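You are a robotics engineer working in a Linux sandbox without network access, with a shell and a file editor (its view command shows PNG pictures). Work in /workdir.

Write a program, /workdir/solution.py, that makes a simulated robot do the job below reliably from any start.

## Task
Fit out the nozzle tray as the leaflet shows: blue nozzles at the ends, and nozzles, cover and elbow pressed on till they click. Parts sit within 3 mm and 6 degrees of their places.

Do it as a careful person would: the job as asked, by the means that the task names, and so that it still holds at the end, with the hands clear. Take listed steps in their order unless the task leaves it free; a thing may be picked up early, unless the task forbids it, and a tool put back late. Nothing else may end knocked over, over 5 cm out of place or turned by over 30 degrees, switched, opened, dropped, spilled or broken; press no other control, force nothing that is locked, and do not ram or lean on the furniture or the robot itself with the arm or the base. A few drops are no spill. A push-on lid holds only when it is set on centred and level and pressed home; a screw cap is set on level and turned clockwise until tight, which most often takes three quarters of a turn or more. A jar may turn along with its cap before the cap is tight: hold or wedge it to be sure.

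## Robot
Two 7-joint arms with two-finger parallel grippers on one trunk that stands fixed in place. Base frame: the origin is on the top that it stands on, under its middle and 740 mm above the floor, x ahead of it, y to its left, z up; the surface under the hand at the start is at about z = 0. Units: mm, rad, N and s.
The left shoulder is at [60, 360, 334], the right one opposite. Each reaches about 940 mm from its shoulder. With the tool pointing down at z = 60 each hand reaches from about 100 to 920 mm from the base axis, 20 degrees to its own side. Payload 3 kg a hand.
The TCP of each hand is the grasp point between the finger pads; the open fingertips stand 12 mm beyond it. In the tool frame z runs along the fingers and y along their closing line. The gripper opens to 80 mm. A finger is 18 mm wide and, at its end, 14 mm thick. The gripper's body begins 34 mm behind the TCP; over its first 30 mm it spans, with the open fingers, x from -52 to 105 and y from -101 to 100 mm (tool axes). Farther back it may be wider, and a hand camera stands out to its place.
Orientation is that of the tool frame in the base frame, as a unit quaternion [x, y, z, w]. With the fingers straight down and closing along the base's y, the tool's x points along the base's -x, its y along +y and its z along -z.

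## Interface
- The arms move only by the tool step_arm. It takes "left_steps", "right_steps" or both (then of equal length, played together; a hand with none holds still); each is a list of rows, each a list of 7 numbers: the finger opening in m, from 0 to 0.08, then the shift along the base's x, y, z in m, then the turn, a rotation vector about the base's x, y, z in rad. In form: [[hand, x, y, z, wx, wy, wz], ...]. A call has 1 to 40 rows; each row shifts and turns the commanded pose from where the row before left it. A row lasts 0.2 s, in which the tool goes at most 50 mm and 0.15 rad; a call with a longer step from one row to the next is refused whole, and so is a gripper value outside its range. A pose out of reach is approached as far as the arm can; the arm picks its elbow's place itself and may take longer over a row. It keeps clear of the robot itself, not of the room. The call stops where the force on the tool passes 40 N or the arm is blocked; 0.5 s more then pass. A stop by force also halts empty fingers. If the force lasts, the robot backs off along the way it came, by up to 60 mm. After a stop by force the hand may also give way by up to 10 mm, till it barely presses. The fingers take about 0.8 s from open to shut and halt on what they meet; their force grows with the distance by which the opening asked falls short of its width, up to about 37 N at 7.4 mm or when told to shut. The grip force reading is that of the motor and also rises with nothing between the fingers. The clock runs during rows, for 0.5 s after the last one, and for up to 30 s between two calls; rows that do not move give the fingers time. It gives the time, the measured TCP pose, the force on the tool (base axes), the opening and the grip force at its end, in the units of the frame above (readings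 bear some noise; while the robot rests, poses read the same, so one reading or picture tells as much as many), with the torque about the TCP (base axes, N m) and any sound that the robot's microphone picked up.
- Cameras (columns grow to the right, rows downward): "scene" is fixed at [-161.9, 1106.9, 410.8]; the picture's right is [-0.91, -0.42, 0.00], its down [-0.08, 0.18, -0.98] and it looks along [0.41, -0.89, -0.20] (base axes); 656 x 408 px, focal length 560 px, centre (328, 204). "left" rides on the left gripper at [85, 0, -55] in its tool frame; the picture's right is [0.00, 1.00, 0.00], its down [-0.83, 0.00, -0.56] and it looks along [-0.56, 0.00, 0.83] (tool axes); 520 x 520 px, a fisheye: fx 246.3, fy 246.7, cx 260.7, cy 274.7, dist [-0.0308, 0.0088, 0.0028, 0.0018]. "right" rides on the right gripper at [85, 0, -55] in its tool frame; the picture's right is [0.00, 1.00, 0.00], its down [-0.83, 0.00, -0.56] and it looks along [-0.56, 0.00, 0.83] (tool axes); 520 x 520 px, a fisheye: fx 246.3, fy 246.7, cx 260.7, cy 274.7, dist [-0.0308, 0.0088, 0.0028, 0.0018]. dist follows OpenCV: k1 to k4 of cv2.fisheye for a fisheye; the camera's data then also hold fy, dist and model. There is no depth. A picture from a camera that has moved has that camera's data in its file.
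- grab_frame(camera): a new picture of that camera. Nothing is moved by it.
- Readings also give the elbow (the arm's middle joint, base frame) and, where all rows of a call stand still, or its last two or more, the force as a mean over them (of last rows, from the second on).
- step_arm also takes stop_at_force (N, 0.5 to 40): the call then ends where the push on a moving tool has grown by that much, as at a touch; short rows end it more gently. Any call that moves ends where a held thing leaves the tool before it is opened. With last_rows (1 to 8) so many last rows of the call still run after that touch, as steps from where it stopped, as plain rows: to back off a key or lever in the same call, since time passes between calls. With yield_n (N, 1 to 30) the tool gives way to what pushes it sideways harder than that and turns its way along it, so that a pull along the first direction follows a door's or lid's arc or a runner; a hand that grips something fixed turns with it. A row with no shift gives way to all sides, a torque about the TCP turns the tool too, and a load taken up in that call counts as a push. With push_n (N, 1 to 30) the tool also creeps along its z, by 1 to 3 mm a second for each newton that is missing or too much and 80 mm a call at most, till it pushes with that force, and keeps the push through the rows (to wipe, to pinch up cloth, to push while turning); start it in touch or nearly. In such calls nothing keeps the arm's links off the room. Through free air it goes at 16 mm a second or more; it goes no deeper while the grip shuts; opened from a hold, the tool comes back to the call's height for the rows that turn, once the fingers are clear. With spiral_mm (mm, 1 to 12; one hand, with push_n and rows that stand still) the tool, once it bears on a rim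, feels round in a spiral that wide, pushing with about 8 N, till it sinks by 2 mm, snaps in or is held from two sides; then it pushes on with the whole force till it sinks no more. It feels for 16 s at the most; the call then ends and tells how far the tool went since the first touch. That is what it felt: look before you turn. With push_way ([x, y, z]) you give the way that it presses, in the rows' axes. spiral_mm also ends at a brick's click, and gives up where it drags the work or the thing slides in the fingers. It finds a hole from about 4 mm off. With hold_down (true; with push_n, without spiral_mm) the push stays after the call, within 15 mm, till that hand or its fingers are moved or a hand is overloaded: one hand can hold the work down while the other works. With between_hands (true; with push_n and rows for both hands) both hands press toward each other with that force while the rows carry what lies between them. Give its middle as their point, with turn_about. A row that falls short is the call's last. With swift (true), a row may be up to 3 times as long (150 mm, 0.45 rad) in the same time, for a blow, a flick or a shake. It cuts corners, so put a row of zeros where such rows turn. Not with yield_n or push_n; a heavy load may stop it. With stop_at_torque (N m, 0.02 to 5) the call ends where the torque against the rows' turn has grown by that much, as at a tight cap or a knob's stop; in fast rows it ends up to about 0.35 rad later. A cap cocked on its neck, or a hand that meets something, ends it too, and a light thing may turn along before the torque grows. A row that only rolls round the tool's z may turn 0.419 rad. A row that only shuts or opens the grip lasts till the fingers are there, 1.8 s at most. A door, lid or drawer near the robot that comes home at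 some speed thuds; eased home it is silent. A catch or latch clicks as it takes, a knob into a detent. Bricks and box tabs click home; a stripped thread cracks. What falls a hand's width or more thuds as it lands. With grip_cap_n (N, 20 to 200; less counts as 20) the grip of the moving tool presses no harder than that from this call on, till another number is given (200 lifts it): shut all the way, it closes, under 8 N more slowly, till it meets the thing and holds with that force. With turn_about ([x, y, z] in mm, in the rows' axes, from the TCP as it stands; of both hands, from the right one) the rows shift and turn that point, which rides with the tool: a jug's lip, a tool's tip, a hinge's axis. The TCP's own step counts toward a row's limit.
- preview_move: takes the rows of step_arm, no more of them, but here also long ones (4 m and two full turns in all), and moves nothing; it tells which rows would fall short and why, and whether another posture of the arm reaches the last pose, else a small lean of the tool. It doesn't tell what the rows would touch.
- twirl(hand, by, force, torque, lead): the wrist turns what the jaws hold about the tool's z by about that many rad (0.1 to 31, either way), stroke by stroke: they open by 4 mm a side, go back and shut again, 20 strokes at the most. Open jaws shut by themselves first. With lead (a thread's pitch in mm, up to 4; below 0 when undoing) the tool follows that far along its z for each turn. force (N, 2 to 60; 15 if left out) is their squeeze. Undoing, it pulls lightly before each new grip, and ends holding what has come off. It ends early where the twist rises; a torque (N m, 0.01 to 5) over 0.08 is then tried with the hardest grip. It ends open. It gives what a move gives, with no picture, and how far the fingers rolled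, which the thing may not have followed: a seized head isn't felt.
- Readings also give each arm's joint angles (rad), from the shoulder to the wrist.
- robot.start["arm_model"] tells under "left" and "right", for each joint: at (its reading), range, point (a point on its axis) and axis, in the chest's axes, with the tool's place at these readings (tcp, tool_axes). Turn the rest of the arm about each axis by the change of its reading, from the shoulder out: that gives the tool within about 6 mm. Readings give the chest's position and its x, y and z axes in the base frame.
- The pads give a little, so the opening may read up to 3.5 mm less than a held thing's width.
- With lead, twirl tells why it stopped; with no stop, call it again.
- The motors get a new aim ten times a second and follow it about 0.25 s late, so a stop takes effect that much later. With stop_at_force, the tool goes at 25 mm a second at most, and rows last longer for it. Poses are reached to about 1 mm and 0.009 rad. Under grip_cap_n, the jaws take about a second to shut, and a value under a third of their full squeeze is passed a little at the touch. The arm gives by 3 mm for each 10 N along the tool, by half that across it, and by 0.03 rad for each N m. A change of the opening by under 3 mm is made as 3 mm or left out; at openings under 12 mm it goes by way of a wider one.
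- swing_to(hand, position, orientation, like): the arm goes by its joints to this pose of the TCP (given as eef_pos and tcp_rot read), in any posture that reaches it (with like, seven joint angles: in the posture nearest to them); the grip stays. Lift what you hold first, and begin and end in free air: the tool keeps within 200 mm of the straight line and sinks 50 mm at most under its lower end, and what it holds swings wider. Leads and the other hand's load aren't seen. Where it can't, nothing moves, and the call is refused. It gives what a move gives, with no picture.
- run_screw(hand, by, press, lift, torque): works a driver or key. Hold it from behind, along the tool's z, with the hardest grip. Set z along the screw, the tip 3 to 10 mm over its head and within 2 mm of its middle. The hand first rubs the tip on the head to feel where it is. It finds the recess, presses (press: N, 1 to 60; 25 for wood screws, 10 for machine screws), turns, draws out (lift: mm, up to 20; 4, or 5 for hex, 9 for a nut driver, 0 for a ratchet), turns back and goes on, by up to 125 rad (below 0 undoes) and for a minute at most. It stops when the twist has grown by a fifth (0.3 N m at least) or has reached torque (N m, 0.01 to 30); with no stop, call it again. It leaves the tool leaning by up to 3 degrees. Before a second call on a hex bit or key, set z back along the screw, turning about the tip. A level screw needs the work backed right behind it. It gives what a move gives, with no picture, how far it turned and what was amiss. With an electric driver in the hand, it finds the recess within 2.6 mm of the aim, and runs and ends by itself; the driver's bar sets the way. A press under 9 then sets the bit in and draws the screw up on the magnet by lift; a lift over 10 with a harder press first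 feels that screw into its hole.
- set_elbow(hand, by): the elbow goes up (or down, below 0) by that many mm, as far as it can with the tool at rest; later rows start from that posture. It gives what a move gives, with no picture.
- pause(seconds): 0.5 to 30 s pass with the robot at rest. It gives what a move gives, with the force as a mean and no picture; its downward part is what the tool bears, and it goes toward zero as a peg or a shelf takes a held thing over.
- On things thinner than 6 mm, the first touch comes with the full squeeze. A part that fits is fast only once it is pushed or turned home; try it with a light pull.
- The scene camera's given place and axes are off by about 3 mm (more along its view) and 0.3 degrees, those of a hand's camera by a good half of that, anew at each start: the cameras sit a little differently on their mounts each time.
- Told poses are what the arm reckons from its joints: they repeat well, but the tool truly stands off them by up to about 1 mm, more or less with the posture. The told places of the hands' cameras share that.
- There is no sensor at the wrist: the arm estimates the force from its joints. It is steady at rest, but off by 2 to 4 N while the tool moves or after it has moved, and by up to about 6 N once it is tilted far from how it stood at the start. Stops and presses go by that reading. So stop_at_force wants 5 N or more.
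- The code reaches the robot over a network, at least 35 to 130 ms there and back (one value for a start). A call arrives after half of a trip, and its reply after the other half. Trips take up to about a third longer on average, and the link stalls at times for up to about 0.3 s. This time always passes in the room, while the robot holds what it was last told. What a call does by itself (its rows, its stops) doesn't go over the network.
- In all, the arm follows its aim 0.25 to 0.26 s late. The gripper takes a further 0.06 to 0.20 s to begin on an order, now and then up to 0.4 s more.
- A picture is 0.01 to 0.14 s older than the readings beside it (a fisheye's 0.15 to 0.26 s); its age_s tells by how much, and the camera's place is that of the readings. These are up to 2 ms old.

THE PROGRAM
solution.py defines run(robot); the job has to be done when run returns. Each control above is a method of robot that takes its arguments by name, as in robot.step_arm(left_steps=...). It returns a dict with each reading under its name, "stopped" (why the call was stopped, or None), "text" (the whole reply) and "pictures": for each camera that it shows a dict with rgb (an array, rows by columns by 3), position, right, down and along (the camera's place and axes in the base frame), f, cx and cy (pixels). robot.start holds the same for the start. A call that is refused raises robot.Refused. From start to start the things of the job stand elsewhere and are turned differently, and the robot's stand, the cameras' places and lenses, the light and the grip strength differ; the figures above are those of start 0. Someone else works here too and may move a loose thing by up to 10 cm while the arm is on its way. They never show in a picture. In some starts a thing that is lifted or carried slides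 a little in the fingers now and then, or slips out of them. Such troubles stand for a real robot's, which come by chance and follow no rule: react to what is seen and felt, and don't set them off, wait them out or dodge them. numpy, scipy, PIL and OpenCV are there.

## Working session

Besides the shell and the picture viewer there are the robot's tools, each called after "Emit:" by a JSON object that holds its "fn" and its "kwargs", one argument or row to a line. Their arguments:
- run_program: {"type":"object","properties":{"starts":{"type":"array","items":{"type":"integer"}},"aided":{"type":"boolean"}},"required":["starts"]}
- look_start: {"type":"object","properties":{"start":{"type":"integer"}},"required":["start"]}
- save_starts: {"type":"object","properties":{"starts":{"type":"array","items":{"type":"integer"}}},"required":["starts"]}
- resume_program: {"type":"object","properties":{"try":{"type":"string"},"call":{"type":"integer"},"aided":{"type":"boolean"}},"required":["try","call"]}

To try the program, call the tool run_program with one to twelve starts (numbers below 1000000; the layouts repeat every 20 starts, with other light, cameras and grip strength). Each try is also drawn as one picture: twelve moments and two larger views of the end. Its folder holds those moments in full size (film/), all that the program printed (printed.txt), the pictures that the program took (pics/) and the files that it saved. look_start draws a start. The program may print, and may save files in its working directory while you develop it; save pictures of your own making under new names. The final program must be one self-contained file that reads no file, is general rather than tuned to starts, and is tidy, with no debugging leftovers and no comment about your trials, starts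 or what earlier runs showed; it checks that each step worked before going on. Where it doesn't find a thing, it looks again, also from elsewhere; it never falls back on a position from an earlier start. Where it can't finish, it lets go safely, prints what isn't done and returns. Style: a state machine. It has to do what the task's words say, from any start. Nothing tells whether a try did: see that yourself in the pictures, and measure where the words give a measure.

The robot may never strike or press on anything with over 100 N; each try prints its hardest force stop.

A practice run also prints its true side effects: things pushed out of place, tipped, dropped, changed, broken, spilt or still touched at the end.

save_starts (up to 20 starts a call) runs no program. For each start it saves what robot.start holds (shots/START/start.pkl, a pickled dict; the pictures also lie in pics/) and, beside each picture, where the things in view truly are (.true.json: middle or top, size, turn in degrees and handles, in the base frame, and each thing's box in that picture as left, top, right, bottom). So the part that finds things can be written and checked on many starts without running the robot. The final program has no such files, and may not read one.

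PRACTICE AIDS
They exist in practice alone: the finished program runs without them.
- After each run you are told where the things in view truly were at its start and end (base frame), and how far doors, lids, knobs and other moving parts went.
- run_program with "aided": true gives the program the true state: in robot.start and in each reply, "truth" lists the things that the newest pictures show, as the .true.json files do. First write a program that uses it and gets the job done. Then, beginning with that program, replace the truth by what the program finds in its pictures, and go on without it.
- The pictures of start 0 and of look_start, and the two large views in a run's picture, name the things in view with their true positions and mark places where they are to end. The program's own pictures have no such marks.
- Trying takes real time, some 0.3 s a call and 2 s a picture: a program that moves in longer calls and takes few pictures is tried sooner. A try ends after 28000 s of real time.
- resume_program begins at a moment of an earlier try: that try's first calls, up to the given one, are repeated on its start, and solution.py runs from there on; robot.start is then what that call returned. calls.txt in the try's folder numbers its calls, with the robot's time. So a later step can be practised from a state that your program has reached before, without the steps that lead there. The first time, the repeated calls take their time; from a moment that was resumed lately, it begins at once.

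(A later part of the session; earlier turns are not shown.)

```bash
cd /workdir; cat src/10_*.py src/20_*.py src/25_*.py src/30_*.py
```

```text
"""Fits out the nozzle tray in the leaflet's order: liner, white nozzles, blue nozzles, cone, cover, elbow.

The hand cameras find each part by its colour and measure it by fitting the edges of its model to the pictures.
A lying part is stood up by passing it from hand to hand. Each part is measured in the hand and over its seat,
pressed home, and looked at again before the next one is fetched. The state machine is class Job, at the end.
"""
from collections import namedtuple
from contextlib import suppress
from functools import lru_cache, partial
from itertools import product

import cv2
import numpy as np
from scipy.spatial.transform import Rotation

# ---------------------------------------------------------------- frames (mm, rad; poses are 4 x 4 matrices)

EX, EY, EZ = np.eye(3)


def unit(v):
    v = np.asarray(v, float)
    return v / (np.linalg.norm(v, axis=-1, keepdims=True) + 1e-12)


def pose(p=(0, 0, 0), R=None):
    T = np.eye(4)
    T[:3, 3] = p
    if R is not None:
        T[:3, :3] = R
    return T


def shift(x=0.0, y=0.0, z=0.0):
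    return pose((x, y, z))


def turn(axis, degrees):
    return pose(R=Rotation.from_rotvec(np.radians(degrees) * unit(axis)).as_matrix())


def twist(x):
    """The pose for a shift x[:3] and a rotation vector x[3:]."""
    return pose(x[:3], cv2.Rodrigues(np.array(x[3:], float))[0])


def inverse(T):
    return pose(-T[:3, :3].T @ T[:3, 3], T[:3, :3].T)


def apply(T, P):
    return np.asarray(P, float) @ T[:3, :3].T + T[:3, 3]


def rotation_between(A, B):
    """The rotation vector, in the outer axes, that takes pose A to pose B."""
    return Rotation.from_matrix(B[:3, :3] @ A[:3, :3].T).as_rotvec()


def angle(a, b):
    return np.degrees(np.arccos(np.clip(unit(a) @ unit(b), -1, 1)))


def heading(v):
    return np.degrees(np.arctan2(v[1], v[0]))


def blend(A, B, s):
    R = Rotation.from_rotvec(s * rotation_between(A, B)).as_matrix() @ A[:3, :3]
    return pose(A[:3, 3] + s * (B[:3, 3] - A[:3, 3]), R)


def raised(T, by):
    return shift(z=by) @ T


def at_height(T, z):
    return raised(T, z - T[2, 3])


def level(T):
    return pose(T[:3, 3]) @ turn(EZ, heading(T[:3, 0]))


def wrap(degrees):
    return (degrees + 180) % 360 - 180


def across(axis):
    """Two unit vectors square to the axis and to each other."""
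    u = unit(np.cross(axis, EX if abs(axis[0]) < 0.8 else EY))
    return u, np.cross(axis, u)


# ---------------------------------------------------------------- solids

class Line:
    """A straight edge."""

    def __init__(self, a, b):
        self.a, self.b = np.array(a, float), np.array(b, float)

    def edges(self, eye, step):
        n = max(2, int(np.linalg.norm(self.b - self.a) / step))
        s = (np.arange(n)[:, None] + 0.5) / n
        return self.a + s * (self.b - self.a), np.tile(unit(self.b - self.a), (n, 1))


class Ring:
    """A round edge, such as the rim of a hole."""

    def __init__(self, centre, radius, axis=EZ):
        self.centre, self.radius, self.axis = np.array(centre, float), radius, unit(axis)

    def edges(self, eye, step):
        n = max(16, int(2 * np.pi * self.radius / step))
        a = np.arange(n)[:, None] * 2 * np.pi / n
        u, v = across(self.axis)
        return self.centre + self.radius * (np.cos(a) * u + np.sin(a) * v), np.cos(a) * v - np.sin(a) * u


class Rod:
    """A cylinder, or a cone's frustum, between two points; its rims may be rounded."""

    def __init__(self, a, b, ra, rb=None, fillet=0.0):
        self.a, self.b, self.fillet = np.array(a, float), np.array(b, float), fillet
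        self.ra, self.rb = ra, ra if rb is None else rb
        self.length, self.axis = np.linalg.norm(self.b - self.a), unit(self.b - self.a)

    def distance(self, P):
        d = P - self.a
        h = d @ self.axis
        r = np.sqrt(np.maximum((d * d).sum(-1) - h * h, 0))
        slope = (self.rb - self.ra) / self.length
        dr = r - self.ra - slope * np.clip(h, 0, self.length) + self.fillet
        dh = np.maximum(-h, h - self.length) + self.fillet
        distance = np.hypot(np.maximum(dr, 0), np.maximum(dh, 0)) + np.minimum(np.maximum(dr, dh), 0) - self.fillet
        if slope:
            foot = np.clip((h + slope * (r - self.ra)) / (1 + slope ** 2), 0, self.length)
            return np.minimum(distance, np.hypot(r - self.ra - slope * foot, h - foot))
        return distance

    def rim(self, centre, radius, outward, eye, step):
        """A rounded rim shows as its contour where it turns away from the eye, and by its shading elsewhere."""
        P, tangent = Ring(centre, radius, self.axis).edges(eye, step)
        radial = unit(P - centre)
        side, end = (radial * (eye - P)).sum(1, keepdims=True), (eye - P) @ outward[:, None]
        normal = unit(np.where(side * end < 0, abs(end) * radial + abs(side) * outward, radial + outward))
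        return P + self.fillet * (normal - radial - outward), tangent

    def edges(self, eye, step):
        found = [self.rim(self.a, self.ra, -self.axis, eye, step), self.rim(self.b, self.rb, self.axis, eye, step)]
        d = eye - self.a
        h = d @ self.axis
        out = d - h * self.axis
        c = (self.ra + (self.rb - self.ra) * h / self.length) / (np.linalg.norm(out) + 1e-9)
        if abs(c) < 0.95:
            for side in (1, -1):
                n = c * unit(out) + side * np.sqrt(1 - c * c) * np.cross(self.axis, unit(out))
                inset = self.fillet * self.axis
                found.append(Line(self.a + self.ra * n + inset, self.b + self.rb * n - inset).edges(eye, step))
        return np.vstack([p for p, _ in found]), np.vstack([t for _, t in found])

    def corners(self):
        return gather_edges([Ring(self.a, self.ra, self.axis), Ring(self.b, self.rb, self.axis)], None, 100)[0]

    def surface(self, step):
        levels = np.linspace(0, 1, int(np.ceil(self.length / step)) + 1)
        rings = [Ring(self.a + s * (self.b - self.a), self.ra + s * (self.rb - self.ra), self.axis) for s in levels]
        return np.vstack([gather_edges(rings, None, step)[0], self.a, self.b])


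class Nut(Rod):
    """A level six-sided prism with a flat on top; its radius is that of the flats."""

    def spokes(self, first):
        return np.array([turn(self.axis, first + 60 * i)[:3, 2] for i in range(6)])

    def distance(self, P):
        h = (P - self.a) @ self.axis
        return np.maximum(((P - self.a) @ self.spokes(0).T).max(-1) - self.ra, np.maximum(-h, h - self.length))

    def edges(self, eye, step):
        rim = self.spokes(30) * self.ra / np.cos(np.pi / 6)
        lines = [Line(end + rim[i - 1], end + rim[i]) for end in (self.a, self.b) for i in range(6)]
        return gather_edges(lines + [Line(self.a + r, self.b + r) for r in rim], eye, step)


class Box:
    """A block, square to the axes, between two corners."""

    def __init__(self, a, b):
        self.lo, self.hi = np.minimum(a, b).astype(float), np.maximum(a, b).astype(float)

    def distance(self, P):
        q = np.maximum(self.lo - P, P - self.hi)
        return np.linalg.norm(np.maximum(q, 0), axis=-1) + np.minimum(q.max(-1), 0)

    def edges(self, eye, step):
        """The contour of a flat block: on each side its lower edge if that side faces the eye, else its upper one."""
        lines = rectangle(*(self.hi - self.lo)[:2], self.hi[2], (self.lo + self.hi)[:2] / 2)
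        for line in lines:
            if np.cross(line.b - line.a, EZ) @ (eye - line.a) > 0:
                line.a[2] = line.b[2] = self.lo[2]
        return gather_edges(lines, eye, step)

    def corners(self):
        return self.surface(1e6)

    def surface(self, step):
        ticks = [np.linspace(lo, hi, int(np.ceil((hi - lo) / step)) + 1) for lo, hi in zip(self.lo, self.hi)]
        P = np.stack(np.meshgrid(*ticks), -1).reshape(-1, 3)
        return P[self.distance(P) > -1e-6]


def gather_edges(items, eye, step):
    parts = [item.edges(eye, step) for item in items]
    return np.vstack([p for p, _ in parts]), np.vstack([t for _, t in parts])


def rectangle(length, width, z, middle=(0, 0)):
    corners = [(middle[0] + sx * length / 2, middle[1] + sy * width / 2, z)
               for sx, sy in ((1, 1), (-1, 1), (-1, -1), (1, -1))]
    return [Line(corners[i - 1], corners[i]) for i in range(4)]


class Shape:
    """A thing's solids and the further edges (marks) by which it is seen, in its own frame."""

    def __init__(self, solids, marks=(), step=1.5):
        self.solids, self.step = solids, step
        self.drawn = [s for s in solids if isinstance(s, Rod)] + list(marks)
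        self.corners = [s.corners() for s in solids]

    def distance(self, P):
        return np.min([s.distance(P) for s in self.solids], axis=0)

    def surface(self, step):
        return np.vstack([s.surface(step) for s in self.solids])

    def hides(self, P, eye, margin):
        """Which points cannot be seen from the eye because of this shape."""
        if not self.solids:
            return np.zeros(len(P), bool)
        way = np.r_[0.6, 1.2, np.arange(2.0, 20), np.arange(20.0, 90, 2)]
        rays = P[:, None] + way[:, None] * unit(eye - P)[:, None]
        return self.distance(rays).min(1) < margin

    def outline(self, eye):
        """Points and tangents of the edges that show from the eye."""
        P, tangent = gather_edges(self.drawn, eye, self.step)
        seen = ~self.hides(P, eye, -0.12)
        return P[seen], tangent[seen]


class Group:
    """Shapes that move as one, each with its pose."""

    def __init__(self, members):
        self.members = members

    def outline(self, eye):
        points, tangents = [], []
        for i, (shape, T) in enumerate(self.members):
            P, tangent = shape.outline(apply(inverse(T), eye))
            seen = ~hidden(apply(T, P), eye, self.members[:i] + self.members[i + 1:], -0.12)
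            points.append(apply(T, P[seen]))
            tangents.append(tangent[seen] @ T[:3, :3].T)
        return np.vstack(points), np.vstack(tangents)


def hidden(P, eye, blockers, margin):
    """Which points cannot be seen from the eye because of any of the blockers, a list of (shape, pose)."""
    mask = np.zeros(len(P), bool)
    for shape, T in blockers:
        mask |= shape.hides(apply(inverse(T), P), apply(inverse(T), eye), margin)
    return mask

# ---------------------------------------------------------------- the gripper, in its tool frame

TIP = 12.0


def fingers(gap):
    solids = []
    for side in (1, -1):
        for half_width, inner, outer, z0, z1 in ((9, 0, 14.5, -5.5, TIP), (9.5, 8, 18, -10, -5.5),
                                                 (10, 11, 21.5, -15, -10), (10.5, 13, 26.5, -34, -15)):
            solids.append(Box((-half_width, side * (gap / 2 + inner), z0), (half_width, side * (gap / 2 + outer), z1)))
    return solids


HAND_BODY = [Box((-21, -101, -50), (21, 101, -34)), Box((-27, -102, -65), (27, 102, -50)),
             Box((-32, -102, -102), (32, 102, -65)), Box((-52, -23, -82), (-20, 23, -39)),
             Rod((0, 0, -100), (0, 0, -295), 47), Box((-36, 0, -150), (36, 90, -108))]
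HAND_ENDS = [(0, 102, -65), (0, -102, -65), (107, 0, -60)]
HAND_CAMERA = [Box((70, -18, -82), (107, 18, -42)), Box((30, -8, -95), (80, 8, -60))]


def hand_shape(gap):
    return Shape(fingers(gap) + HAND_BODY + HAND_CAMERA)


@lru_cache(None)
def hand_points(gap):
    return np.vstack([Shape(fingers(gap)).surface(3.5), Shape(HAND_BODY + HAND_CAMERA).surface(14)])


def pointing_down(p, yaw):
    """The tool upright at p; at yaw 0 its camera is on the robot's side."""
    return pose(p) @ turn(EZ, yaw) @ turn(EY, 180)


def pad_marks(gap):
    """The edges of the two black finger pads, as the hand's own camera sees them."""
    marks = []
    for side in (1, -1):
        for a, b in (((8.75, 9.35, -2.5), (8.75, 9.16, 9)), ((5, 8.3, -5.5), (-6, 8.3, -5.5)),
                     ((8.75, 3.5, 12.44), (8.75, 7.5, 12.44)), ((-8.75, 3, -5.5), (-8.75, 7, -5.5))):
            marks.append(Line(*[(x, side * (gap / 2 + y), z) for x, y, z in (a, b)]))
    return Shape([], marks, step=0.7)

# ---------------------------------------------------------------- the kit
# The kit's frame lies on the table under the tray's middle; x runs along the tray to the robot's right.

HOLES = (-124, -80, -36, 36, 80, 124)
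BOARD_TOP, TRAY_FLOOR, LINER_TOP, RIM, COVER_TOP, BOSS_TOP = 12, 30, 34, 58, 62, 77

TRAY = Shape([Box((-150, -31, BOARD_TOP), (150, 31, TRAY_FLOOR))]
             + [Box((-150, s * 28, TRAY_FLOOR), (150, s * 31, RIM)) for s in (1, -1)]
             + [Box((s * 147, -31, TRAY_FLOOR), (s * 150, 31, RIM)) for s in (1, -1)],
             rectangle(300, 62, RIM) + rectangle(294, 56, RIM), step=4)
TRAY_HOLES = [Ring((x, 0, TRAY_FLOOR), 4.1) for x in HOLES]
BOARD = Box((-380, -75, -5), (380, 245, BOARD_TOP))
LABEL = Box((-61, -71, BOARD_TOP - 1), (61, -57, BOARD_TOP))
RACK, STAND = Box((-335, 77, 0), (-65, 103, 25)), Box((215, 70, 0), (245, 100, 25))
RAILS = [Box((x - 4, 155, 0), (x + 4, 225, 20)) for x in (-290, -90)]
CLAMPS = ([Box((x - 15, s * 31, 0), (x + 15, s * 44, 32)) for x in (-125, 0, 125) for s in (1, -1)]
          + [Box((s * 150, -20, 0), (s * 163, 20, 32)) for s in (1, -1)])
SOCKETS = [(-310 + 44 * i, 90) for i in range(6)] + [(230, 85)] + [(x, 0) for x in HOLES]
FIXTURES = Shape(TRAY.solids + [RACK, STAND] + RAILS + CLAMPS)
KIT = Shape(FIXTURES.solids + [BOARD],
            rectangle(300, 62, RIM) + [Ring((x, y, 25), 4.5) for x, y in SOCKETS[:6]]
            + rectangle(760, 320, BOARD_TOP, (0, 85)), step=6)

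LEAFLET_WIDTH, LEAFLET_HEIGHT, LEAFLET_LEAN = 420, 297, 27
LEAFLET = Shape([Box((-LEAFLET_WIDTH / 2, 0, 0), (LEAFLET_WIDTH / 2, 120, LEAFLET_HEIGHT))])

# Each part has its origin on its axis, in the face by which it bears on its seat or, for the plates, in the top face.
NOZZLE_SOLIDS = [Rod((0, 0, 0), (0, 0, 18), 8, fillet=0.6), Rod((0, 0, -12), (0, 0, 4), 4, fillet=1.7)]
CONE = Shape([Rod((0, 0, 0), (0, 0, 16), 14), Rod((0, 0, 16), (0, 0, 22), 14, 0.5)], [Ring((0, 0, 0), 7.3)])
ELBOW = Shape([Rod((0, 0, 0), (0, 0, 21.8), 8.9), Rod((0, 0, 21.8), (0, 0, 24), 8.9, 7.2),
               Rod((0, 0, -12), (0, 0, 4), 5.85, fillet=1.8), Rod((0, 0, 15.5), (21, 0, 15.5), 5.5),
               Nut((20.2, 0, 15.5), (28.8, 0, 15.5), 6.4)], step=1)
LINER_PLATE, COVER_PLATE = Box((-146, -27, -4), (146, 27, 0)), Box((-150, -31, -4), (150, 31, 0))
LINER = Shape([LINER_PLATE, Rod((0, 0, 0), (0, 0, 16), 6.8)], [LINER_PLATE] + [Ring((x, 0, 0), 5) for x in HOLES], 3)
COVER = Shape([COVER_PLATE, Box((-146, -27.5, -10), (146, 27.5, -4)), Rod((0, 0, 0), (0, 0, 15), 12)],
              [COVER_PLATE, Ring((0, 0, 15), 6.3)], 3)


class Kind:
    """A sort of thing.

    paint: the materials it looks like.
    width: how wide it is across its axis or, for a plate, across its length.
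    rests: the ways it can rest on level ground, each a pose with the turns about the vertical worth trying.
    turns: the turns about its own axis that leave it the same.
    top, sides: where on its axis it is gripped from its top and from its side, each with its width there.
    """

    def __init__(self, name, shape, paint, width, rests, turns, top=None, sides=()):
        self.name, self.shape, self.paint, self.width, self.rests = name, shape, paint, width, rests
        self.turns, self.top, self.sides = turns, top, sides
        self.plate = width > 50
        self.least_area = 5000 if self.plate else 0.3 * width ** 2
        self.points = shape.surface(5 if self.plate else 2.5)

    def grounded(self, T, z=0.0):
        """Pose T with its middle over the origin and its lowest point at height z."""
        P = apply(T, self.points)
        return shift(*-P.mean(0)[:2], z - P[:, 2].min()) @ T

    def misfit(self, T, seat):
        """How far the thing at pose T stands out of the space that it takes up in its seat."""
        return self.shape.distance(apply(inverse(seat) @ T, self.points)).max()

    def leanings(self, near):
        """Like rests, the ways it may lean or stand on its head after a fall; a plate lies much like pose near."""
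        if self.plate:
            yaws = heading(near[:3, 0]) + np.array([-3, 0, 3])
            slopes = product(range(-20, 21, 5), range(-36, 37, 18), (-10, 0, 12, 26, 44))
            return [(self.grounded(turn(EY, pitch) @ turn(EX, roll), z), yaws) for pitch, roll, z in slopes]
        rolls = range(0, 360, 45) if len(self.turns) == 1 else [0]
        return [(self.grounded(turn(EY, tilt) @ turn(EZ, roll)), ROUND)
                for tilt, roll in product((0, 30, 50, 70, 90, 110, 133, 156, 180), rolls)]

    def top_grips(self, lean=0):
        """The tool's poses, in the thing's frame, in which it is held for fitting."""
        return [pointing_down((0, 0, self.top[0]), yaw + 90 * self.plate) @ turn(EY, lean) for yaw in (0, 180)]


def lying(height, middle, roll=0):
    return shift(z=height) @ turn(EY, 90) @ turn(EZ, 90 + roll) @ shift(*np.negative(middle))


ROUND, HALF_ROUND = range(0, 360, 15), range(-180, 0, 3)
WHITE_NOZZLE, BLUE_NOZZLE = (
    Kind(name, Shape(NOZZLE_SOLIDS, [Ring((0, 0, 18), bore)], step=1), paint, 16,
         [(lying(8, (0, 0, 6)), ROUND), (shift(), [0])], ROUND, (20, 16), [(-12, 8), (-3, 16)])
    for name, bore, paint in (("white nozzle", 3.0, {"white": 1, "cover": 0.7}), ("blue nozzle", 3.9, {"blue": 1})))
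SPLASH_CONE = Kind("cone", CONE, {"red": 1}, 28, [(shift(), [0]), (lying(14, (0, 0, 9)), ROUND)], ROUND,
                   (20.5, 28), [(0, 28), (4, 28), (8, 28), (12, 28)])
FEED_ELBOW = Kind("elbow", ELBOW, {"brass": 1}, 18,
                  [(lying(9, (5, 0, 11), 5), ROUND), (lying(9, (5, 0, 11), 175), ROUND), (shift(), ROUND)], [0],
                  (22, 18), [(-11.5, 12), (-2, 18)])
TRAY_LINER = Kind("liner", LINER, {"liner": 1}, 54, [(shift(z=z), HALF_ROUND) for z in (4, 12, 22, 50)], [0, 180],
                  (16, 13.6))
TRAY_COVER = Kind("cover", COVER, {"cover": 1, "white": 0.5}, 62, [(shift(z=z), HALF_ROUND) for z in (10, 52)],
                  [0, 180], (16, 24))
EMPTY_TRAY = Kind("tray", Shape(TRAY.solids, TRAY.drawn + TRAY_HOLES, 4), {}, 62, [], [0, 180])
PARTS = (TRAY_LINER, TRAY_COVER, SPLASH_CONE, FEED_ELBOW, BLUE_NOZZLE, WHITE_NOZZLE)
LEVELS = {EMPTY_TRAY: 0, TRAY_LINER: LINER_TOP, TRAY_COVER: COVER_TOP}

# The leaflet's steps: the part, what holds it, its seat there, how deep it goes in, how near its seat it has
# surely passed the last rim, whether it clicks, and how far the hand may lean and still open there.
Step = namedtuple("Step", "kind base seat depth caught clicks lean", defaults=[28])
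STEPS = ([Step(TRAY_LINER, EMPTY_TRAY, shift(z=LINER_TOP), RIM - TRAY_FLOOR, 4, False)]
         + [Step(WHITE_NOZZLE, EMPTY_TRAY, shift(x, 0, LINER_TOP), 12, 6.3, True) for x in HOLES[1:-1]]
         + [Step(BLUE_NOZZLE, EMPTY_TRAY, shift(x, 0, LINER_TOP), 12, 6.3, True) for x in (HOLES[0], HOLES[-1])]
         + [Step(SPLASH_CONE, TRAY_LINER, shift(), 16, 2.5, False, 9),
            Step(TRAY_COVER, EMPTY_TRAY, shift(z=COVER_TOP), 6, 3.5, True),
            Step(FEED_ELBOW, TRAY_COVER, shift(z=BOSS_TOP - COVER_TOP), 12, 5, True)])

# ---------------------------------------------------------------- pictures

MOUNT = pose((85, 0, -55), np.array([(0, 1, 0), (-0.82625, 0, -0.5633), (-0.5633, 0, 0.82625)]).T)
LENS_FIELD = 1.04


def in_sight(tool, P):
    """Which points lie within the field of the tool's camera and well in front of its own fingers."""
    eye = MOUNT[:3, 3]
    ray = unit(apply(inverse(tool), P) - eye)
    before_fingers = ray[..., 0] * (TIP - eye[2]) > ray[..., 2] * (12 - eye[0])
    return before_fingers & (ray @ MOUNT[:3, 2] > np.cos(LENS_FIELD - 0.04))


class View:
    """One picture of a hand's camera, with the camera's pose corrected by its calibrated mount."""

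    def __init__(self, picture, gap):
        axes = np.array([picture[k] for k in ("right", "down", "along")], float).T
        u, _, vt = np.linalg.svd(axes)
        self.tool = pose(picture["position"], u @ vt) @ inverse(MOUNT)
        self.gap = gap
        self.set_mount(MOUNT)
        self.centre = np.array([picture["cx"], picture["cy"]]) - 0.5
        self.focal = np.array([picture["f"], picture["fy"]])
        self.dist = np.array(picture["dist"], float)
        self.rgb = cv2.GaussianBlur(np.asarray(picture["rgb"], np.float32), (0, 0), 0.6)
        h, w = self.rgb.shape[:2]
        own_body = self.rgb[int(0.89 * h):int(0.95 * h), int(0.35 * w):int(0.65 * w)]
        white = np.median(own_body.reshape(-1, 3), axis=0)
        self.rgb *= white.mean() / white
        self.rgb /= np.percentile(self.rgb[int(0.1 * h):int(0.8 * h), int(0.2 * w):int(0.8 * w)].mean(-1), 90)

    def set_mount(self, mount):
        self.T = self.tool @ mount
        self.eye = self.T[:3, 3]

    def off_axis(self, P):
        return np.arccos(np.clip(unit(P - self.eye) @ self.T[:3, 2], -1, 1))

    def project(self, P):
        c = (P - self.eye) @ self.T[:3, :3]
        r = np.hypot(c[..., 0], c[..., 1]) + 1e-9
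        a = np.arctan2(r, c[..., 2])
        k, a2 = self.dist, a * a
        bent = a * (1 + a2 * (k[0] + a2 * (k[1] + a2 * (k[2] + a2 * k[3]))))
        return self.centre + self.focal * c[..., :2] * (bent / r)[..., None]

    def sample(self, uv):
        uv = uv.astype(np.float32)
        return cv2.remap(self.rgb, uv[..., 0], uv[..., 1], cv2.INTER_CUBIC, borderMode=cv2.BORDER_REPLICATE)
```

```bash
cd /workdir; cat src/40_*.py src/45_*.py src/47_*.py
```

```text
# ---------------------------------------------------------------- fitting a shape's edges to pictures

OPPONENT = np.array([[0.58, 0.58, 0.58], [1.4, -1.4, 0.0], [0.8, 0.8, -1.6]], np.float32)


def own_hand(view):
    """The blockers that a view always has: the hand that carries its camera."""
    return [(Shape(fingers(view.gap) + HAND_BODY[:3]), view.tool)]


def visible_outline(shape, T, view, blockers=()):
    """The shape's edges at pose T as this view shows them: points and tangents in the shape's frame."""
    P, tangent = shape.outline(apply(inverse(T), view.eye))
    world = apply(T, P)
    seen = (view.off_axis(world) < LENS_FIELD - 0.05) & ~hidden(world, view.eye, blockers, 0.3)
    return P[seen], tangent[seen]


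def image_normals(view, T, P, tangent):
    """Where an outline's points lie in the picture, and the directions across the outline there."""
    uv = view.project(apply(T, P))
    along = unit(view.project(apply(T, P + 0.1 * tangent)) - uv)
    return uv, np.stack([-along[:, 1], along[:, 0]], -1)


def find_edges(view, uv, normal, reach):
    """For each point the nearest strong edge along its normal: its offset in pixels and its contrast."""
    s = np.arange(-reach - 1.5, reach + 1.51, 0.5)
    side = np.stack([normal[:, 1], -normal[:, 0]], -1)
    line = uv[:, None] + s[:, None] * normal[:, None]
    colour = sum(view.sample(line + k * side[:, None]) for k in (-1, 0, 1)) @ OPPONENT.T / 3
    slope = np.linalg.norm(colour[:, 4:] - colour[:, :-4], axis=-1)
    slope /= np.sqrt(colour[..., 0].mean(1, keepdims=True) + 0.1)
    left, mid, right, s = slope[:, :-2], slope[:, 1:-1], slope[:, 2:], s[3:-3]
    merit = np.sqrt(mid) * ((mid >= left) & (mid > right)) * np.exp(-0.7 * (s / reach) ** 2)
    i, k = np.arange(len(uv)), merit.argmax(1)
    left, mid, right = left[i, k], mid[i, k], right[i, k]
    offset = s[k] + 0.25 * (left - right) / np.minimum(left - 2 * mid + right, -1e-6)
    found = merit[i, k] > 0
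    return np.where(found, offset, 0), np.where(found, mid, 0)


class Fit:
    """A fitted pose, with the share of the outline that lies on edges of the pictures."""

    def __init__(self, T, support):
        self.T, self.support = T, support


def fit_edges(shape, T, sights, sigma, frame=None, reaches=(5, 3, 2, 1.5)):
    """Refine pose T on sights, a list of (view, blockers).

    sigma tells how far the pose may stray along and about the axes of frame (mm, degrees; by default
    the base's axes at the shape's origin).
    """
    frame = pose(T[:3, 3]) if frame is None else frame
    rest = inverse(frame) @ T
    sigma = np.r_[sigma[:3], np.radians(sigma[3:])]
    free = np.flatnonzero(sigma)

    def placed(x):
        full = np.zeros(6)
        full[free] = x * sigma[free]
        return frame @ twist(full) @ rest

    x, support = np.zeros(len(free)), 0.0
    for reach in reaches:
        now, found = placed(x), []
        for view, blockers in sights:
            P, tangent = visible_outline(shape, now, view, blockers)
            if len(P):
                uv, normal = image_normals(view, now, P, tangent)
                offset, contrast = find_edges(view, uv, normal, reach)
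                found.append((view, P, uv + offset[:, None] * normal, normal, contrast))
        if not found:
            return Fit(T, 0.0)

        def misses(y):
            at = placed(y)
            return np.concatenate([((v.project(apply(at, P)) - aim) * n).sum(1) for v, P, aim, n, _ in found])

        contrast = np.concatenate([f[4] for f in found])
        trust = np.clip((contrast - 0.03) / 0.15, 0, 1)
        r = misses(x)
        J = np.stack([(misses(x + 0.01 * e) - r) / 0.01 for e in np.eye(len(x))], 1)
        dx = np.zeros(len(x))
        for scale in (1.0, 0.6, 0.4, 0.3):
            w = trust / (1 + ((r + J @ dx) / (scale * reach)) ** 2) ** 2
            dx = -np.linalg.solve(J.T @ (w[:, None] * J) + np.eye(len(x)), J.T @ (w * r) + x)
        x = x + dx
        support = float(np.mean((np.abs(misses(x)) < 0.8) & (contrast > 0.06)))
    return Fit(placed(x), support)


def projections(view, poses, P):
    return view.project(P @ poses[:, :3, :3].transpose(0, 2, 1) + poses[:, None, :3, 3])


def edge_strength(view, outlines, normal):
    """For each outline, the sum over its points of how much the colour changes across it."""
    one, other = (view.sample(outlines + k * normal) @ OPPONENT.T for k in (1.3, -1.3))
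    step = np.linalg.norm(one - other, axis=-1) / np.sqrt(np.abs(one + other)[..., 0] / 2 + 0.1)
    return (step / (step + 0.25)).sum(1)


def search_edges(shape, T, sights, spans, steps, frame=None):
    """The few distinct poses near T whose outlines lie best on edges, from a grid along and about the axes of frame."""
    frame = pose(T[:3, 3]) if frame is None else frame
    ticks = [step * np.arange(-int(span / step), int(span / step) + 1) for span, step in zip(spans, steps)]
    moves = np.stack(np.meshgrid(*ticks), -1).reshape(-1, 6)
    poses = np.tile(np.eye(4), (len(moves), 1, 1))
    poses[:, :3, 3], poses[:, :3, :3] = moves[:, :3], Rotation.from_rotvec(np.radians(moves[:, 3:])).as_matrix()
    poses = frame @ poses @ inverse(frame) @ T
    strength, count, outlines = 0.0, 0, []
    for view, blockers in sights:
        P, tangent = visible_outline(shape, T, view, blockers)
        if len(P):
            _, normal = image_normals(view, T, P, tangent)
            batches = np.array_split(poses, len(poses) // 100 + 1)
            strength += np.hstack([edge_strength(view, projections(view, some, P), normal) for some in batches])
            count += len(P)
            outlines.append(projections(view, poses, P[::len(P) // 60 + 1]))
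    if not count:
        return [T]
    merit = strength / count - 0.01 * ((moves / np.maximum(spans, 1e-6)) ** 2).sum(1)
    outlines, best, least = np.hstack(outlines), [], 0.75 * merit.max()
    while not best or len(best) < 4 and merit.max() > max(least, 0):
        best.append(merit.argmax())
        merit[np.linalg.norm(outlines - outlines[best[-1]], axis=-1).mean(1) < 3.5] = 0
    return list(poses[best])


def fit_best(shape, starts, sights, sigma, frame=None, reaches=(3, 2, 1.5)):
    """Refine each of the starts; a later one has to fit clearly better than the first."""
    fits = [fit_edges(shape, T, sights, sigma, frame, reaches) for T in starts]
    return max(fits, key=lambda fit: fit.support + 0.1 * (fit is fits[0]))


def calibrate_mount(view):
    """Where the camera truly sits on the hand, from its own open finger pads; None if they are not made out."""
    marks = pad_marks(view.gap)
    P, tangent = marks.outline(np.zeros(3))
    _, normal = image_normals(view, view.tool, P, tangent)
    lateral = np.arange(-4, 4.1, 0.8)
    offsets = np.stack(np.meshgrid(lateral, lateral, np.arange(-9, 9.1)), -1).reshape(-1, 3) @ MOUNT[:3, :3].T
    uv = view.project(apply(view.tool, P[None] + offsets[:, None]))
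    one, other = (np.abs(view.sample(uv + k * normal).mean(-1)) + 0.02 for k in (1.5, -1.5))
    start = view.tool @ pose(offsets[np.abs(np.log(one / other)).sum(1).argmax()])
    fit = fit_edges(marks, start, [(view, ())], (3, 3, 3, 0, 0, 0), reaches=(2, 1.5, 1.5))
    return inverse(fit.T) @ view.tool @ MOUNT if fit.support > 0.6 else None

# ---------------------------------------------------------------- finding things by colour and silhouette

# Mean and spread of each material in log(r / b), log(r b / g g) and log brightness, after white balance.
MATERIALS = {
    "wood": ((0.50, -0.12, -0.28), (0.11, 0.04, 0.30)),
    "rack": ((0.66, -0.10, -0.45), (0.13, 0.05, 0.35)),
    "shade": ((0.80, -0.18, -1.30), (0.25, 0.10, 0.40)),
    "table": ((-0.11, -0.07, -0.27), (0.05, 0.03, 0.20)),
    "liner": ((-0.17, 0.0, -0.38), (0.05, 0.03, 0.22)),
    "cover": ((-0.03, -0.04, -0.02), (0.045, 0.03, 0.14)),
    "white": ((0.06, -0.03, 0.10), (0.09, 0.035, 0.30)),
    "dark": ((-0.03, 0.0, -1.6), (0.20, 0.12, 0.45)),
    "blue": ((-1.0, -0.04, -0.5), (0.25, 0.12, 0.45)),
    "red": ((1.15, 0.34, -0.5), (0.25, 0.10, 0.40)),
    "brass": ((0.95, -0.55, -0.7), (0.25, 0.18, 0.45)),
}
PLAN_HEIGHT = 20.0


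def material_shares(rgb):
    """For each material, how likely it is that each pixel shows it."""
    r, g, b = np.moveaxis(np.log(np.maximum(rgb, 0) + 0.02), -1, 0)
    feature = np.stack([r - b, r + b - 2 * g, (r + g + b) / 3], -1)
    odds = {name: (1 + (((feature - np.float32(mean)) / np.float32(spread)) ** 2).sum(-1) / 6) ** -4.5
            / np.float32(np.prod(spread)) for name, (mean, spread) in MATERIALS.items()}
    total = sum(odds.values())
    return {name: value / total for name, value in odds.items()}


def disc(size):
    return cv2.getStructuringElement(cv2.MORPH_ELLIPSE, (int(size) | 1,) * 2)


class Plan:
    """A view thrown on a level plane, a pixel a millimetre, with the share of each material in each pixel."""

    def __init__(self, view):
        self.view = view
        half = int(min(1.6 * (view.eye[2] - PLAN_HEIGHT), 440))
        self.corner = view.eye[:2] - half
        x, y = np.meshgrid(*[np.arange(2 * half, dtype=np.float32)] * 2)
        self.points = np.stack([x + self.corner[0], y + self.corner[1], np.full_like(x, PLAN_HEIGHT)], -1)
        self.valid = in_sight(view.tool, self.points)
        self.shares = material_shares(cv2.GaussianBlur(view.sample(view.project(self.points)), (0, 0), 0.6))

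    def pixels(self, P):
        eye = self.view.eye
        scale = (eye[2] - PLAN_HEIGHT) / np.maximum(eye[2] - P[..., 2:], 5)
        return eye[:2] + (P[..., :2] - eye[:2]) * scale - self.corner

    def point(self, pixel, z):
        eye = self.view.eye
        return np.r_[eye[:2] + (pixel + self.corner - eye[:2]) * (eye[2] - z) / (eye[2] - PLAN_HEIGHT), z]

    def silhouette(self, shape, T, origin=(0, 0), size=None, scale=1.0):
        mask = np.zeros(self.valid.shape if size is None else (size, size), np.uint8)
        for corners in shape.corners:
            hull = cv2.convexHull(((self.pixels(apply(T, corners)) - origin) * scale * 16).astype(np.int32))
            cv2.fillConvexPoly(mask, hull, 255, cv2.LINE_AA, 4)
        return mask > 180

    def mean_inside(self, values, shape, T):
        inside = self.silhouette(shape, T)
        return values[inside].sum() / max(1, inside.sum())

    def likeness(self, kind):
        """How much each pixel looks like the kind; for small things, beyond what its wider surroundings do."""
        like = sum(weight * self.shares[name] for name, weight in kind.paint.items())
        if not kind.plate:
            wide = cv2.morphologyEx(cv2.blur(like, (3, 3)), cv2.MORPH_OPEN, np.ones((2 * kind.width + 3,) * 2))
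            like = np.maximum(like - wide, 0) / np.maximum(1 - wide, 0.25)
        return like * self.valid

    def match(self, kind, like, pixel, search, poses):
        """Slide the silhouettes of the poses about the pixel; gives (overlap, pose) for each, the best first."""
        scale, radius = (0.4, 210) if kind.plate else (1.0, 45)
        size, wide = int(2 * radius * scale), int(2 * (radius + search) * scale)
        warp = np.c_[np.eye(2), radius + search - pixel] * scale
        window = cv2.warpAffine(cv2.blur(like, (int(1 / scale) | 1,) * 2), warp, (wide, wide))
        scored = []
        for T in poses:
            inside = self.silhouette(kind.shape, T, pixel - radius, size, scale).astype(np.float32)
            band = cv2.dilate(inside, disc(11)) - cv2.dilate(inside, disc(3))
            overlap = (cv2.matchTemplate(window, inside, cv2.TM_CCORR)
                       / (cv2.matchTemplate(window, band, cv2.TM_CCORR) + inside.sum() + 1))
            _, best, _, at = cv2.minMaxLoc(overlap)
            moved = self.point(self.pixels(T[:3, 3]) + np.array(at) / scale - search, T[2, 3])
            scored.append((best, pose(moved, T[:3, :3])))
        return sorted(scored, key=lambda item: -item[0])


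class Thing:
    """A thing of some kind at a pose, with the view in which it was last found."""

    def __init__(self, kind, T, view=None, score=1.0):
        self.kind, self.T, self.view, self.score = kind, T, view, score

    @property
    def middle(self):
        return apply(self.T, self.kind.points.mean(0))

    @property
    def merit(self):
        return self.score - np.linalg.norm(self.view.eye - self.middle) / 1000

    def shows_from(self, tool, share=0.9):
        return in_sight(tool, apply(self.T, self.kind.points)).mean() > share

    @property
    def upright(self):
        return angle(self.T[:3, 2], EZ) < (50 if self.kind.plate else 35)

    @property
    def upside_down(self):
        return angle(self.T[:3, 2], EZ) > 115


def blobs(like, kind):
    """The largest patches that look like the kind: their middle pixel, how far to search from it, and their mask."""
    solid = cv2.morphologyEx((cv2.blur(like, (3, 3)) > 0.35).astype(np.uint8), cv2.MORPH_OPEN, disc(0.35 * kind.width))
    _, labels, boxes, centres = cv2.connectedComponentsWithStats(solid)
    for label in 1 + np.argsort(-boxes[1:, 4])[:4 if kind.plate else 14]:
        search = int(np.clip(boxes[label, 2:4].max() / 2, 10, 120 if kind.plate else 25))
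        if boxes[label, 4] > kind.least_area:
            yield centres[label], search, labels == label


def find_things(plan, kind, like, poses_at, sights, fallen):
    """The things of a kind in a plan, given how much each pixel looks like it.

    poses_at(pixel, rests) places rests under a pixel; if something has fallen, things may also lean.
    """
    found = []

    def best_fit(pixel, search, rests, sigma, most, doubt):
        things = [Thing(kind, pose(), plan.view, 0.0)]
        for overlap, T in distinct(plan.match(kind, like, pixel, search, poses_at(pixel, rests)), most):
            fit = fit_edges(kind.shape, T, sights, sigma)
            if kind.plate:
                starts = search_edges(kind.shape, fit.T, sights, (20, 0, 0, 0, 0, 0), (1,) * 6, fit.T)
                fit = fit_best(kind.shape, starts, sights, sigma)
            things.append(Thing(kind, fit.T, plan.view, (overlap + fit.support) / 2 - doubt))
        return max(things, key=lambda thing: thing.score)

    for pixel, search, blob in blobs(like, kind):
        while (like * blob).sum() > kind.least_area:
            sigma, most = ((4, 4, 6, 3, 3, 3), 1) if kind.plate else ((2, 2, 1, 2, 2, 8), 3)
            best = best_fit(pixel, search, kind.rests, sigma, most, 0)
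            if fallen and (0.15 if kind.plate else 0.4) < best.score < 0.78:
                sigma = (4, 4, 8, 6, 6, 3) if kind.plate else (2, 2, 1.5, 6, 6, 8)
                leaning = best_fit(pixel, search, kind.leanings(best.T), sigma, 5, 0.06)
                best = max(best, leaning, key=lambda thing: thing.score)
            if best.score < (0.6 if kind.plate else 0.48):
                break
            found.append(best)
            like = like * ~cv2.dilate(plan.silhouette(kind.shape, best.T).astype(np.uint8), disc(5)).astype(bool)
    return sorted(found, key=lambda thing: -thing.score)


def distinct(matches, most):
    """The best matches that are good enough and differ in how they are turned, and the best with each end up."""
    kept = []
    for overlap, T in matches:
        if overlap > max(0.3, matches[0][0] - 0.15):
            first_such = all(round(T[2, 2]) != round(other[2, 2]) for _, other in kept)
            new = all(np.linalg.norm(rotation_between(T, other)) > 0.3 for _, other in kept)
            if first_such or new and len(kept) < most:
                kept.append((overlap, T))
    return kept


def find_kit(views):
    """The kit's frame: first from the wooden board with the dark tray on it, then from the edges of both."""
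    cell, half = 4.0, 120
    x, y = np.meshgrid(cell * np.arange(-half, 175 + half), cell * np.arange(-125 - half, 125 + half))
    P = np.stack([x, y, np.full_like(x, BOARD_TOP)], -1)
    total, seen = np.zeros(x.shape), np.zeros(x.shape)
    for view in views:
        shares = material_shares(view.sample(view.project(P)))
        total += in_sight(view.tool, P) * (shares["wood"] + shares["rack"] - 0.15)
        seen += in_sight(view.tool, P)
    wood, best = np.float32(total / np.maximum(seen, 1)), (-np.inf, None)
    window = P[:2 * half, :2 * half] - P[half, half] * (1, 1, 0)
    for yaw in range(-130, -49, 2):
        Q = apply(turn(EZ, -yaw), window)
        outside = BOARD.distance(Q)
        pattern = 2.0 * ((outside <= 0) & (TRAY.distance(Q) > 0)) - (outside < 30)
        _, score, _, (i, j) = cv2.minMaxLoc(cv2.matchTemplate(wood, np.float32(pattern), cv2.TM_CCORR))
        best = max(best, (score, pose(P[j + half, i + half] * (1, 1, 0)) @ turn(EZ, yaw)), key=lambda item: item[0])
    sights = [(view, own_hand(view)) for view in views]
    starts = search_edges(KIT, best[1], sights, (9, 9, 0, 0, 0, 2), (1.5, 1.5, 1, 1, 1, 0.4))
    fit = fit_best(KIT, starts, sights, (4, 4, 0, 0, 0, 2), reaches=(5, 3, 2, 1.5))
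    return fit.T if fit.support > 0.35 else None


def find_leaflet(views, kit):
    """The leaflet's foot: the line behind the board along which the table gives way to bright paper."""
    x, y = np.meshgrid(np.arange(-520, 521, 4.0), np.arange(BOARD.hi[1] + 4, BOARD.hi[1] + 160))
    P = apply(kit, np.stack([x, y, np.ones_like(x)], -1))
    total, seen = np.zeros(x.shape), np.zeros(x.shape)
    for view in views:
        near, far = (view.sample(view.project(P + k * kit[:3, 1]))[..., 0] for k in (-4, 4))
        total += in_sight(view.tool, P) * np.clip(np.log(np.abs(far) + 0.02) - np.log(np.abs(near) + 0.02), 0, 0.6)
        seen += in_sight(view.tool, P)
    step, best = np.float32(total / np.maximum(seen, 1)), (0.12, None)
    for yaw in np.arange(-12, 12.1, 0.5):
        along = np.arange(-LEAFLET_WIDTH // 8, LEAFLET_WIDTH // 8 + 1)
        rise = np.round(4 * along * np.tan(np.radians(yaw))).astype(int)
        score = np.mean([np.roll(step, (-j, -i), (0, 1)) for i, j in zip(along, rise)], axis=0)
        at = np.unravel_index(score.argmax(), score.shape)
        best = max(best, (score[at], kit @ shift(x[at], y[at]) @ turn(EZ, yaw)), key=lambda item: item[0])
    return None if best[1] is None else best[1] @ turn(EX, -LEAFLET_LEAN)

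# ---------------------------------------------------------------- what stands where

SURE = 0.64


class Scene:
    """The kit, the leaflet, the loose parts, those that are fitted, and the kinds of which one may have fallen."""

    def __init__(self):
        self.kit, self.leaflet, self.tray, self.loose, self.fitted = None, None, None, [], []
        self.fallen = set()

    def set_up(self, views):
        self.kit = find_kit(views)
        if self.kit is not None:
            self.leaflet, self.tray = find_leaflet(views, self.kit), Thing(EMPTY_TRAY, self.kit)

    def grounds(self, without=None):
        """The level faces that a thing can rest on, as (box, pose)."""
        faces = [(box, self.kit) for box in (BOARD, RACK, STAND, TRAY.solids[0])]
        plates = [t for t in self.loose + self.fitted if t.kind.plate and t.kind is not without]
        return faces + [(t.kind.shape.solids[0], t.T) for t in plates]

    def ground(self, p, without=None):
        """The height of the highest such face at a point."""
        heights = [0.0]
        for box, T in self.grounds(without):
            q = apply(inverse(T), p)
            if np.all((box.lo < q)[:2] & (q < box.hi)[:2]):
                heights.append(apply(T, (q[0], q[1], box.hi[2]))[2])
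        return max(heights)

    def resting_poses(self, plan, kind, pixel, rests):
        """How a thing seen at the pixel could rest: on the lowest ground that this line of sight allows."""
        poses = []
        for rest, yaws in rests:
            height = apply(rest, kind.points.mean(0))[2]
            if kind.plate:
                p = plan.point(pixel, BOARD_TOP + height)
                places = [p - height * EZ] if p[2] > self.ground(p, kind) else []
            elif apply(rest, kind.points)[:, 2].min() < -2:
                sockets = [apply(self.kit, (x, y, 0)) for x, y in SOCKETS]
                places = [p + self.ground(p) * EZ for p in sockets]
                places = [p for p in places if np.linalg.norm(plan.pixels(p + height * EZ) - pixel) < 14]
            else:
                z = 0.0
                while self.ground(plan.point(pixel, z + height)) > z + 1.5:
                    z += 1
                places = [plan.point(pixel, z + height) - height * EZ]
                places[0][2] = max(self.ground(places[0]), z - 2) if z else 0.0
            poses += [pose(p) @ turn(EZ, yaw) @ rest for p in places for yaw in yaws]
        return poses

    def blockers(self, *without):
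        """What can hide a thing's edges."""
        things = [(t.kind.shape, t.T) for t in [self.tray] + self.fitted if t not in without]
        return things + [(Shape([RACK, STAND]), self.kit)]

    def assembly(self):
        """The tray with all that is fitted, in the kit's frame."""
        parts = [(step.kind.shape, raised(step.seat, LEVELS[step.base])) for step in STEPS[:len(self.fitted)]]
        return Group([(EMPTY_TRAY.shape, pose())] + parts)

    def taken(self, plan, kind):
        """The pixels that belong to something else than a loose thing of this kind."""
        taken = ~plan.valid
        if self.leaflet is not None:
            eye, P = apply(inverse(self.leaflet), plan.view.eye), apply(inverse(self.leaflet), plan.points)
            crossing = eye[0] + (P[..., 0] - eye[0]) * eye[1] / np.minimum(eye[1] - P[..., 1], -1e-6)
            taken |= (P[..., 1] > -1) & (np.abs(crossing) < LEAFLET_WIDTH / 2 + 25)
        if kind.plate:
            known = [] if kind in self.fallen else [(TRAY, self.kit)]
        else:
            known = [(Shape([LABEL]), self.kit)] + [(t.kind.shape, t.T) for t in self.fitted if not t.kind.plate]
            known += [(Shape(t.kind.shape.solids[-1:]), t.T) for t in self.loose + self.fitted if t.kind.plate]
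        for shape, T in known:
            taken |= cv2.dilate(plan.silhouette(shape, T).astype(np.uint8), disc(5)).astype(bool)
        return taken

    def base(self, step):
        return next(t for t in [self.tray] + self.fitted if t.kind is step.base)

    def place(self, kind):
        """Where the tray, the liner or the cover belongs."""
        return raised(self.kit, LEVELS[kind])

    def seat(self, step):
        return self.place(step.base) @ step.seat

    def in_tray(self, T, above=0):
        """Whether a pose lies within the tray's walls, or at most so far above them."""
        return bool(np.all(np.abs(apply(inverse(self.kit), T[:3, 3])) < (150, 31, RIM + above)))

    def spacing(self, P, without=None):
        """How far each point is from all that stands on the board and the table."""
        solids = [(FIXTURES, self.kit)] + [(t.kind.shape, t.T) for t in self.loose + self.fitted if t is not without]
        solids += [(LEAFLET, self.leaflet)] if self.leaflet is not None else []
        return np.min([shape.distance(apply(inverse(T), P)) for shape, T in solids], axis=0)

    def over_ground(self, P):
        return np.minimum(P[..., 2], BOARD.distance(apply(inverse(self.kit), P)))

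    def room(self, tool, gap, without=None):
        """How near the hand comes to anything; its height over the ground counts 2 mm more."""
        P = apply(tool, hand_points(round(gap)))
        return min(self.spacing(P, without).min(), self.over_ground(P + 2 * EZ).min())

    def update(self, view):
        """Take in a view: forget the loose things that it leaves in doubt, and note those that it shows."""
        plan = Plan(view)
        for kind in PARTS:
            like = plan.likeness(kind)
            for old in [t for t in self.loose if t.kind is kind and t.shows_from(view.tool)]:
                doubtful = old.score < SURE or plan.mean_inside(like, kind.shape, old.T) < 0.2
                if doubtful and angle(view.eye - old.middle, EZ) < 40:
                    self.loose.remove(old)
            for new in self.find(plan, kind, like):
                same = self.same_as(new)
                firm = [(t.kind.shape, t.T) for t in self.loose + self.fitted if t.kind.plate and t not in same]
                firm += [(FIXTURES, self.kit)] + ([(LEAFLET, self.leaflet)] if self.leaflet is not None else [])
                free = all(shape.distance(apply(inverse(T), new.middle)) > 1 - 4 * kind.plate for shape, T in firm)
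                better = all(new.merit > t.merit - (0 if t.view is view else 0.1) for t in same)
                if free and better and new.shows_from(view.tool, 0.75 if kind.plate and kind in self.fallen else 0.9):
                    self.note(new)

    def find(self, plan, kind, like):
        """The loose things of a kind in a plan. A plate that fell into its place is in shade, and told by its edges."""
        if sum(t.kind is kind for t in self.fitted) == sum(step.kind is kind for step in STEPS):
            return []
        sights = [(plan.view, self.blockers() + own_hand(plan.view))]
        if kind.plate and kind in self.fallen and plan.mean_inside(like, kind.shape, self.place(kind)) > 0.25:
            fit = fit_edges(kind.shape, self.place(kind), sights, (1.5, 1.5, 1, 0.3, 0.3, 0.5))
            if fit.support > 0.6:
                return [Thing(kind, fit.T, plan.view, (1 + fit.support) / 2)]
        return find_things(plan, kind, like * ~self.taken(plan, kind), partial(self.resting_poses, plan, kind),
                           sights, kind in self.fallen)

    def same_as(self, new):
        reach = 150 if new.kind.plate else 14
        return [t for t in self.loose if t.kind is new.kind and np.linalg.norm(t.middle - new.middle) < reach]

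    def note(self, new):
        self.loose = [t for t in self.loose if t not in self.same_as(new)] + [new]
```

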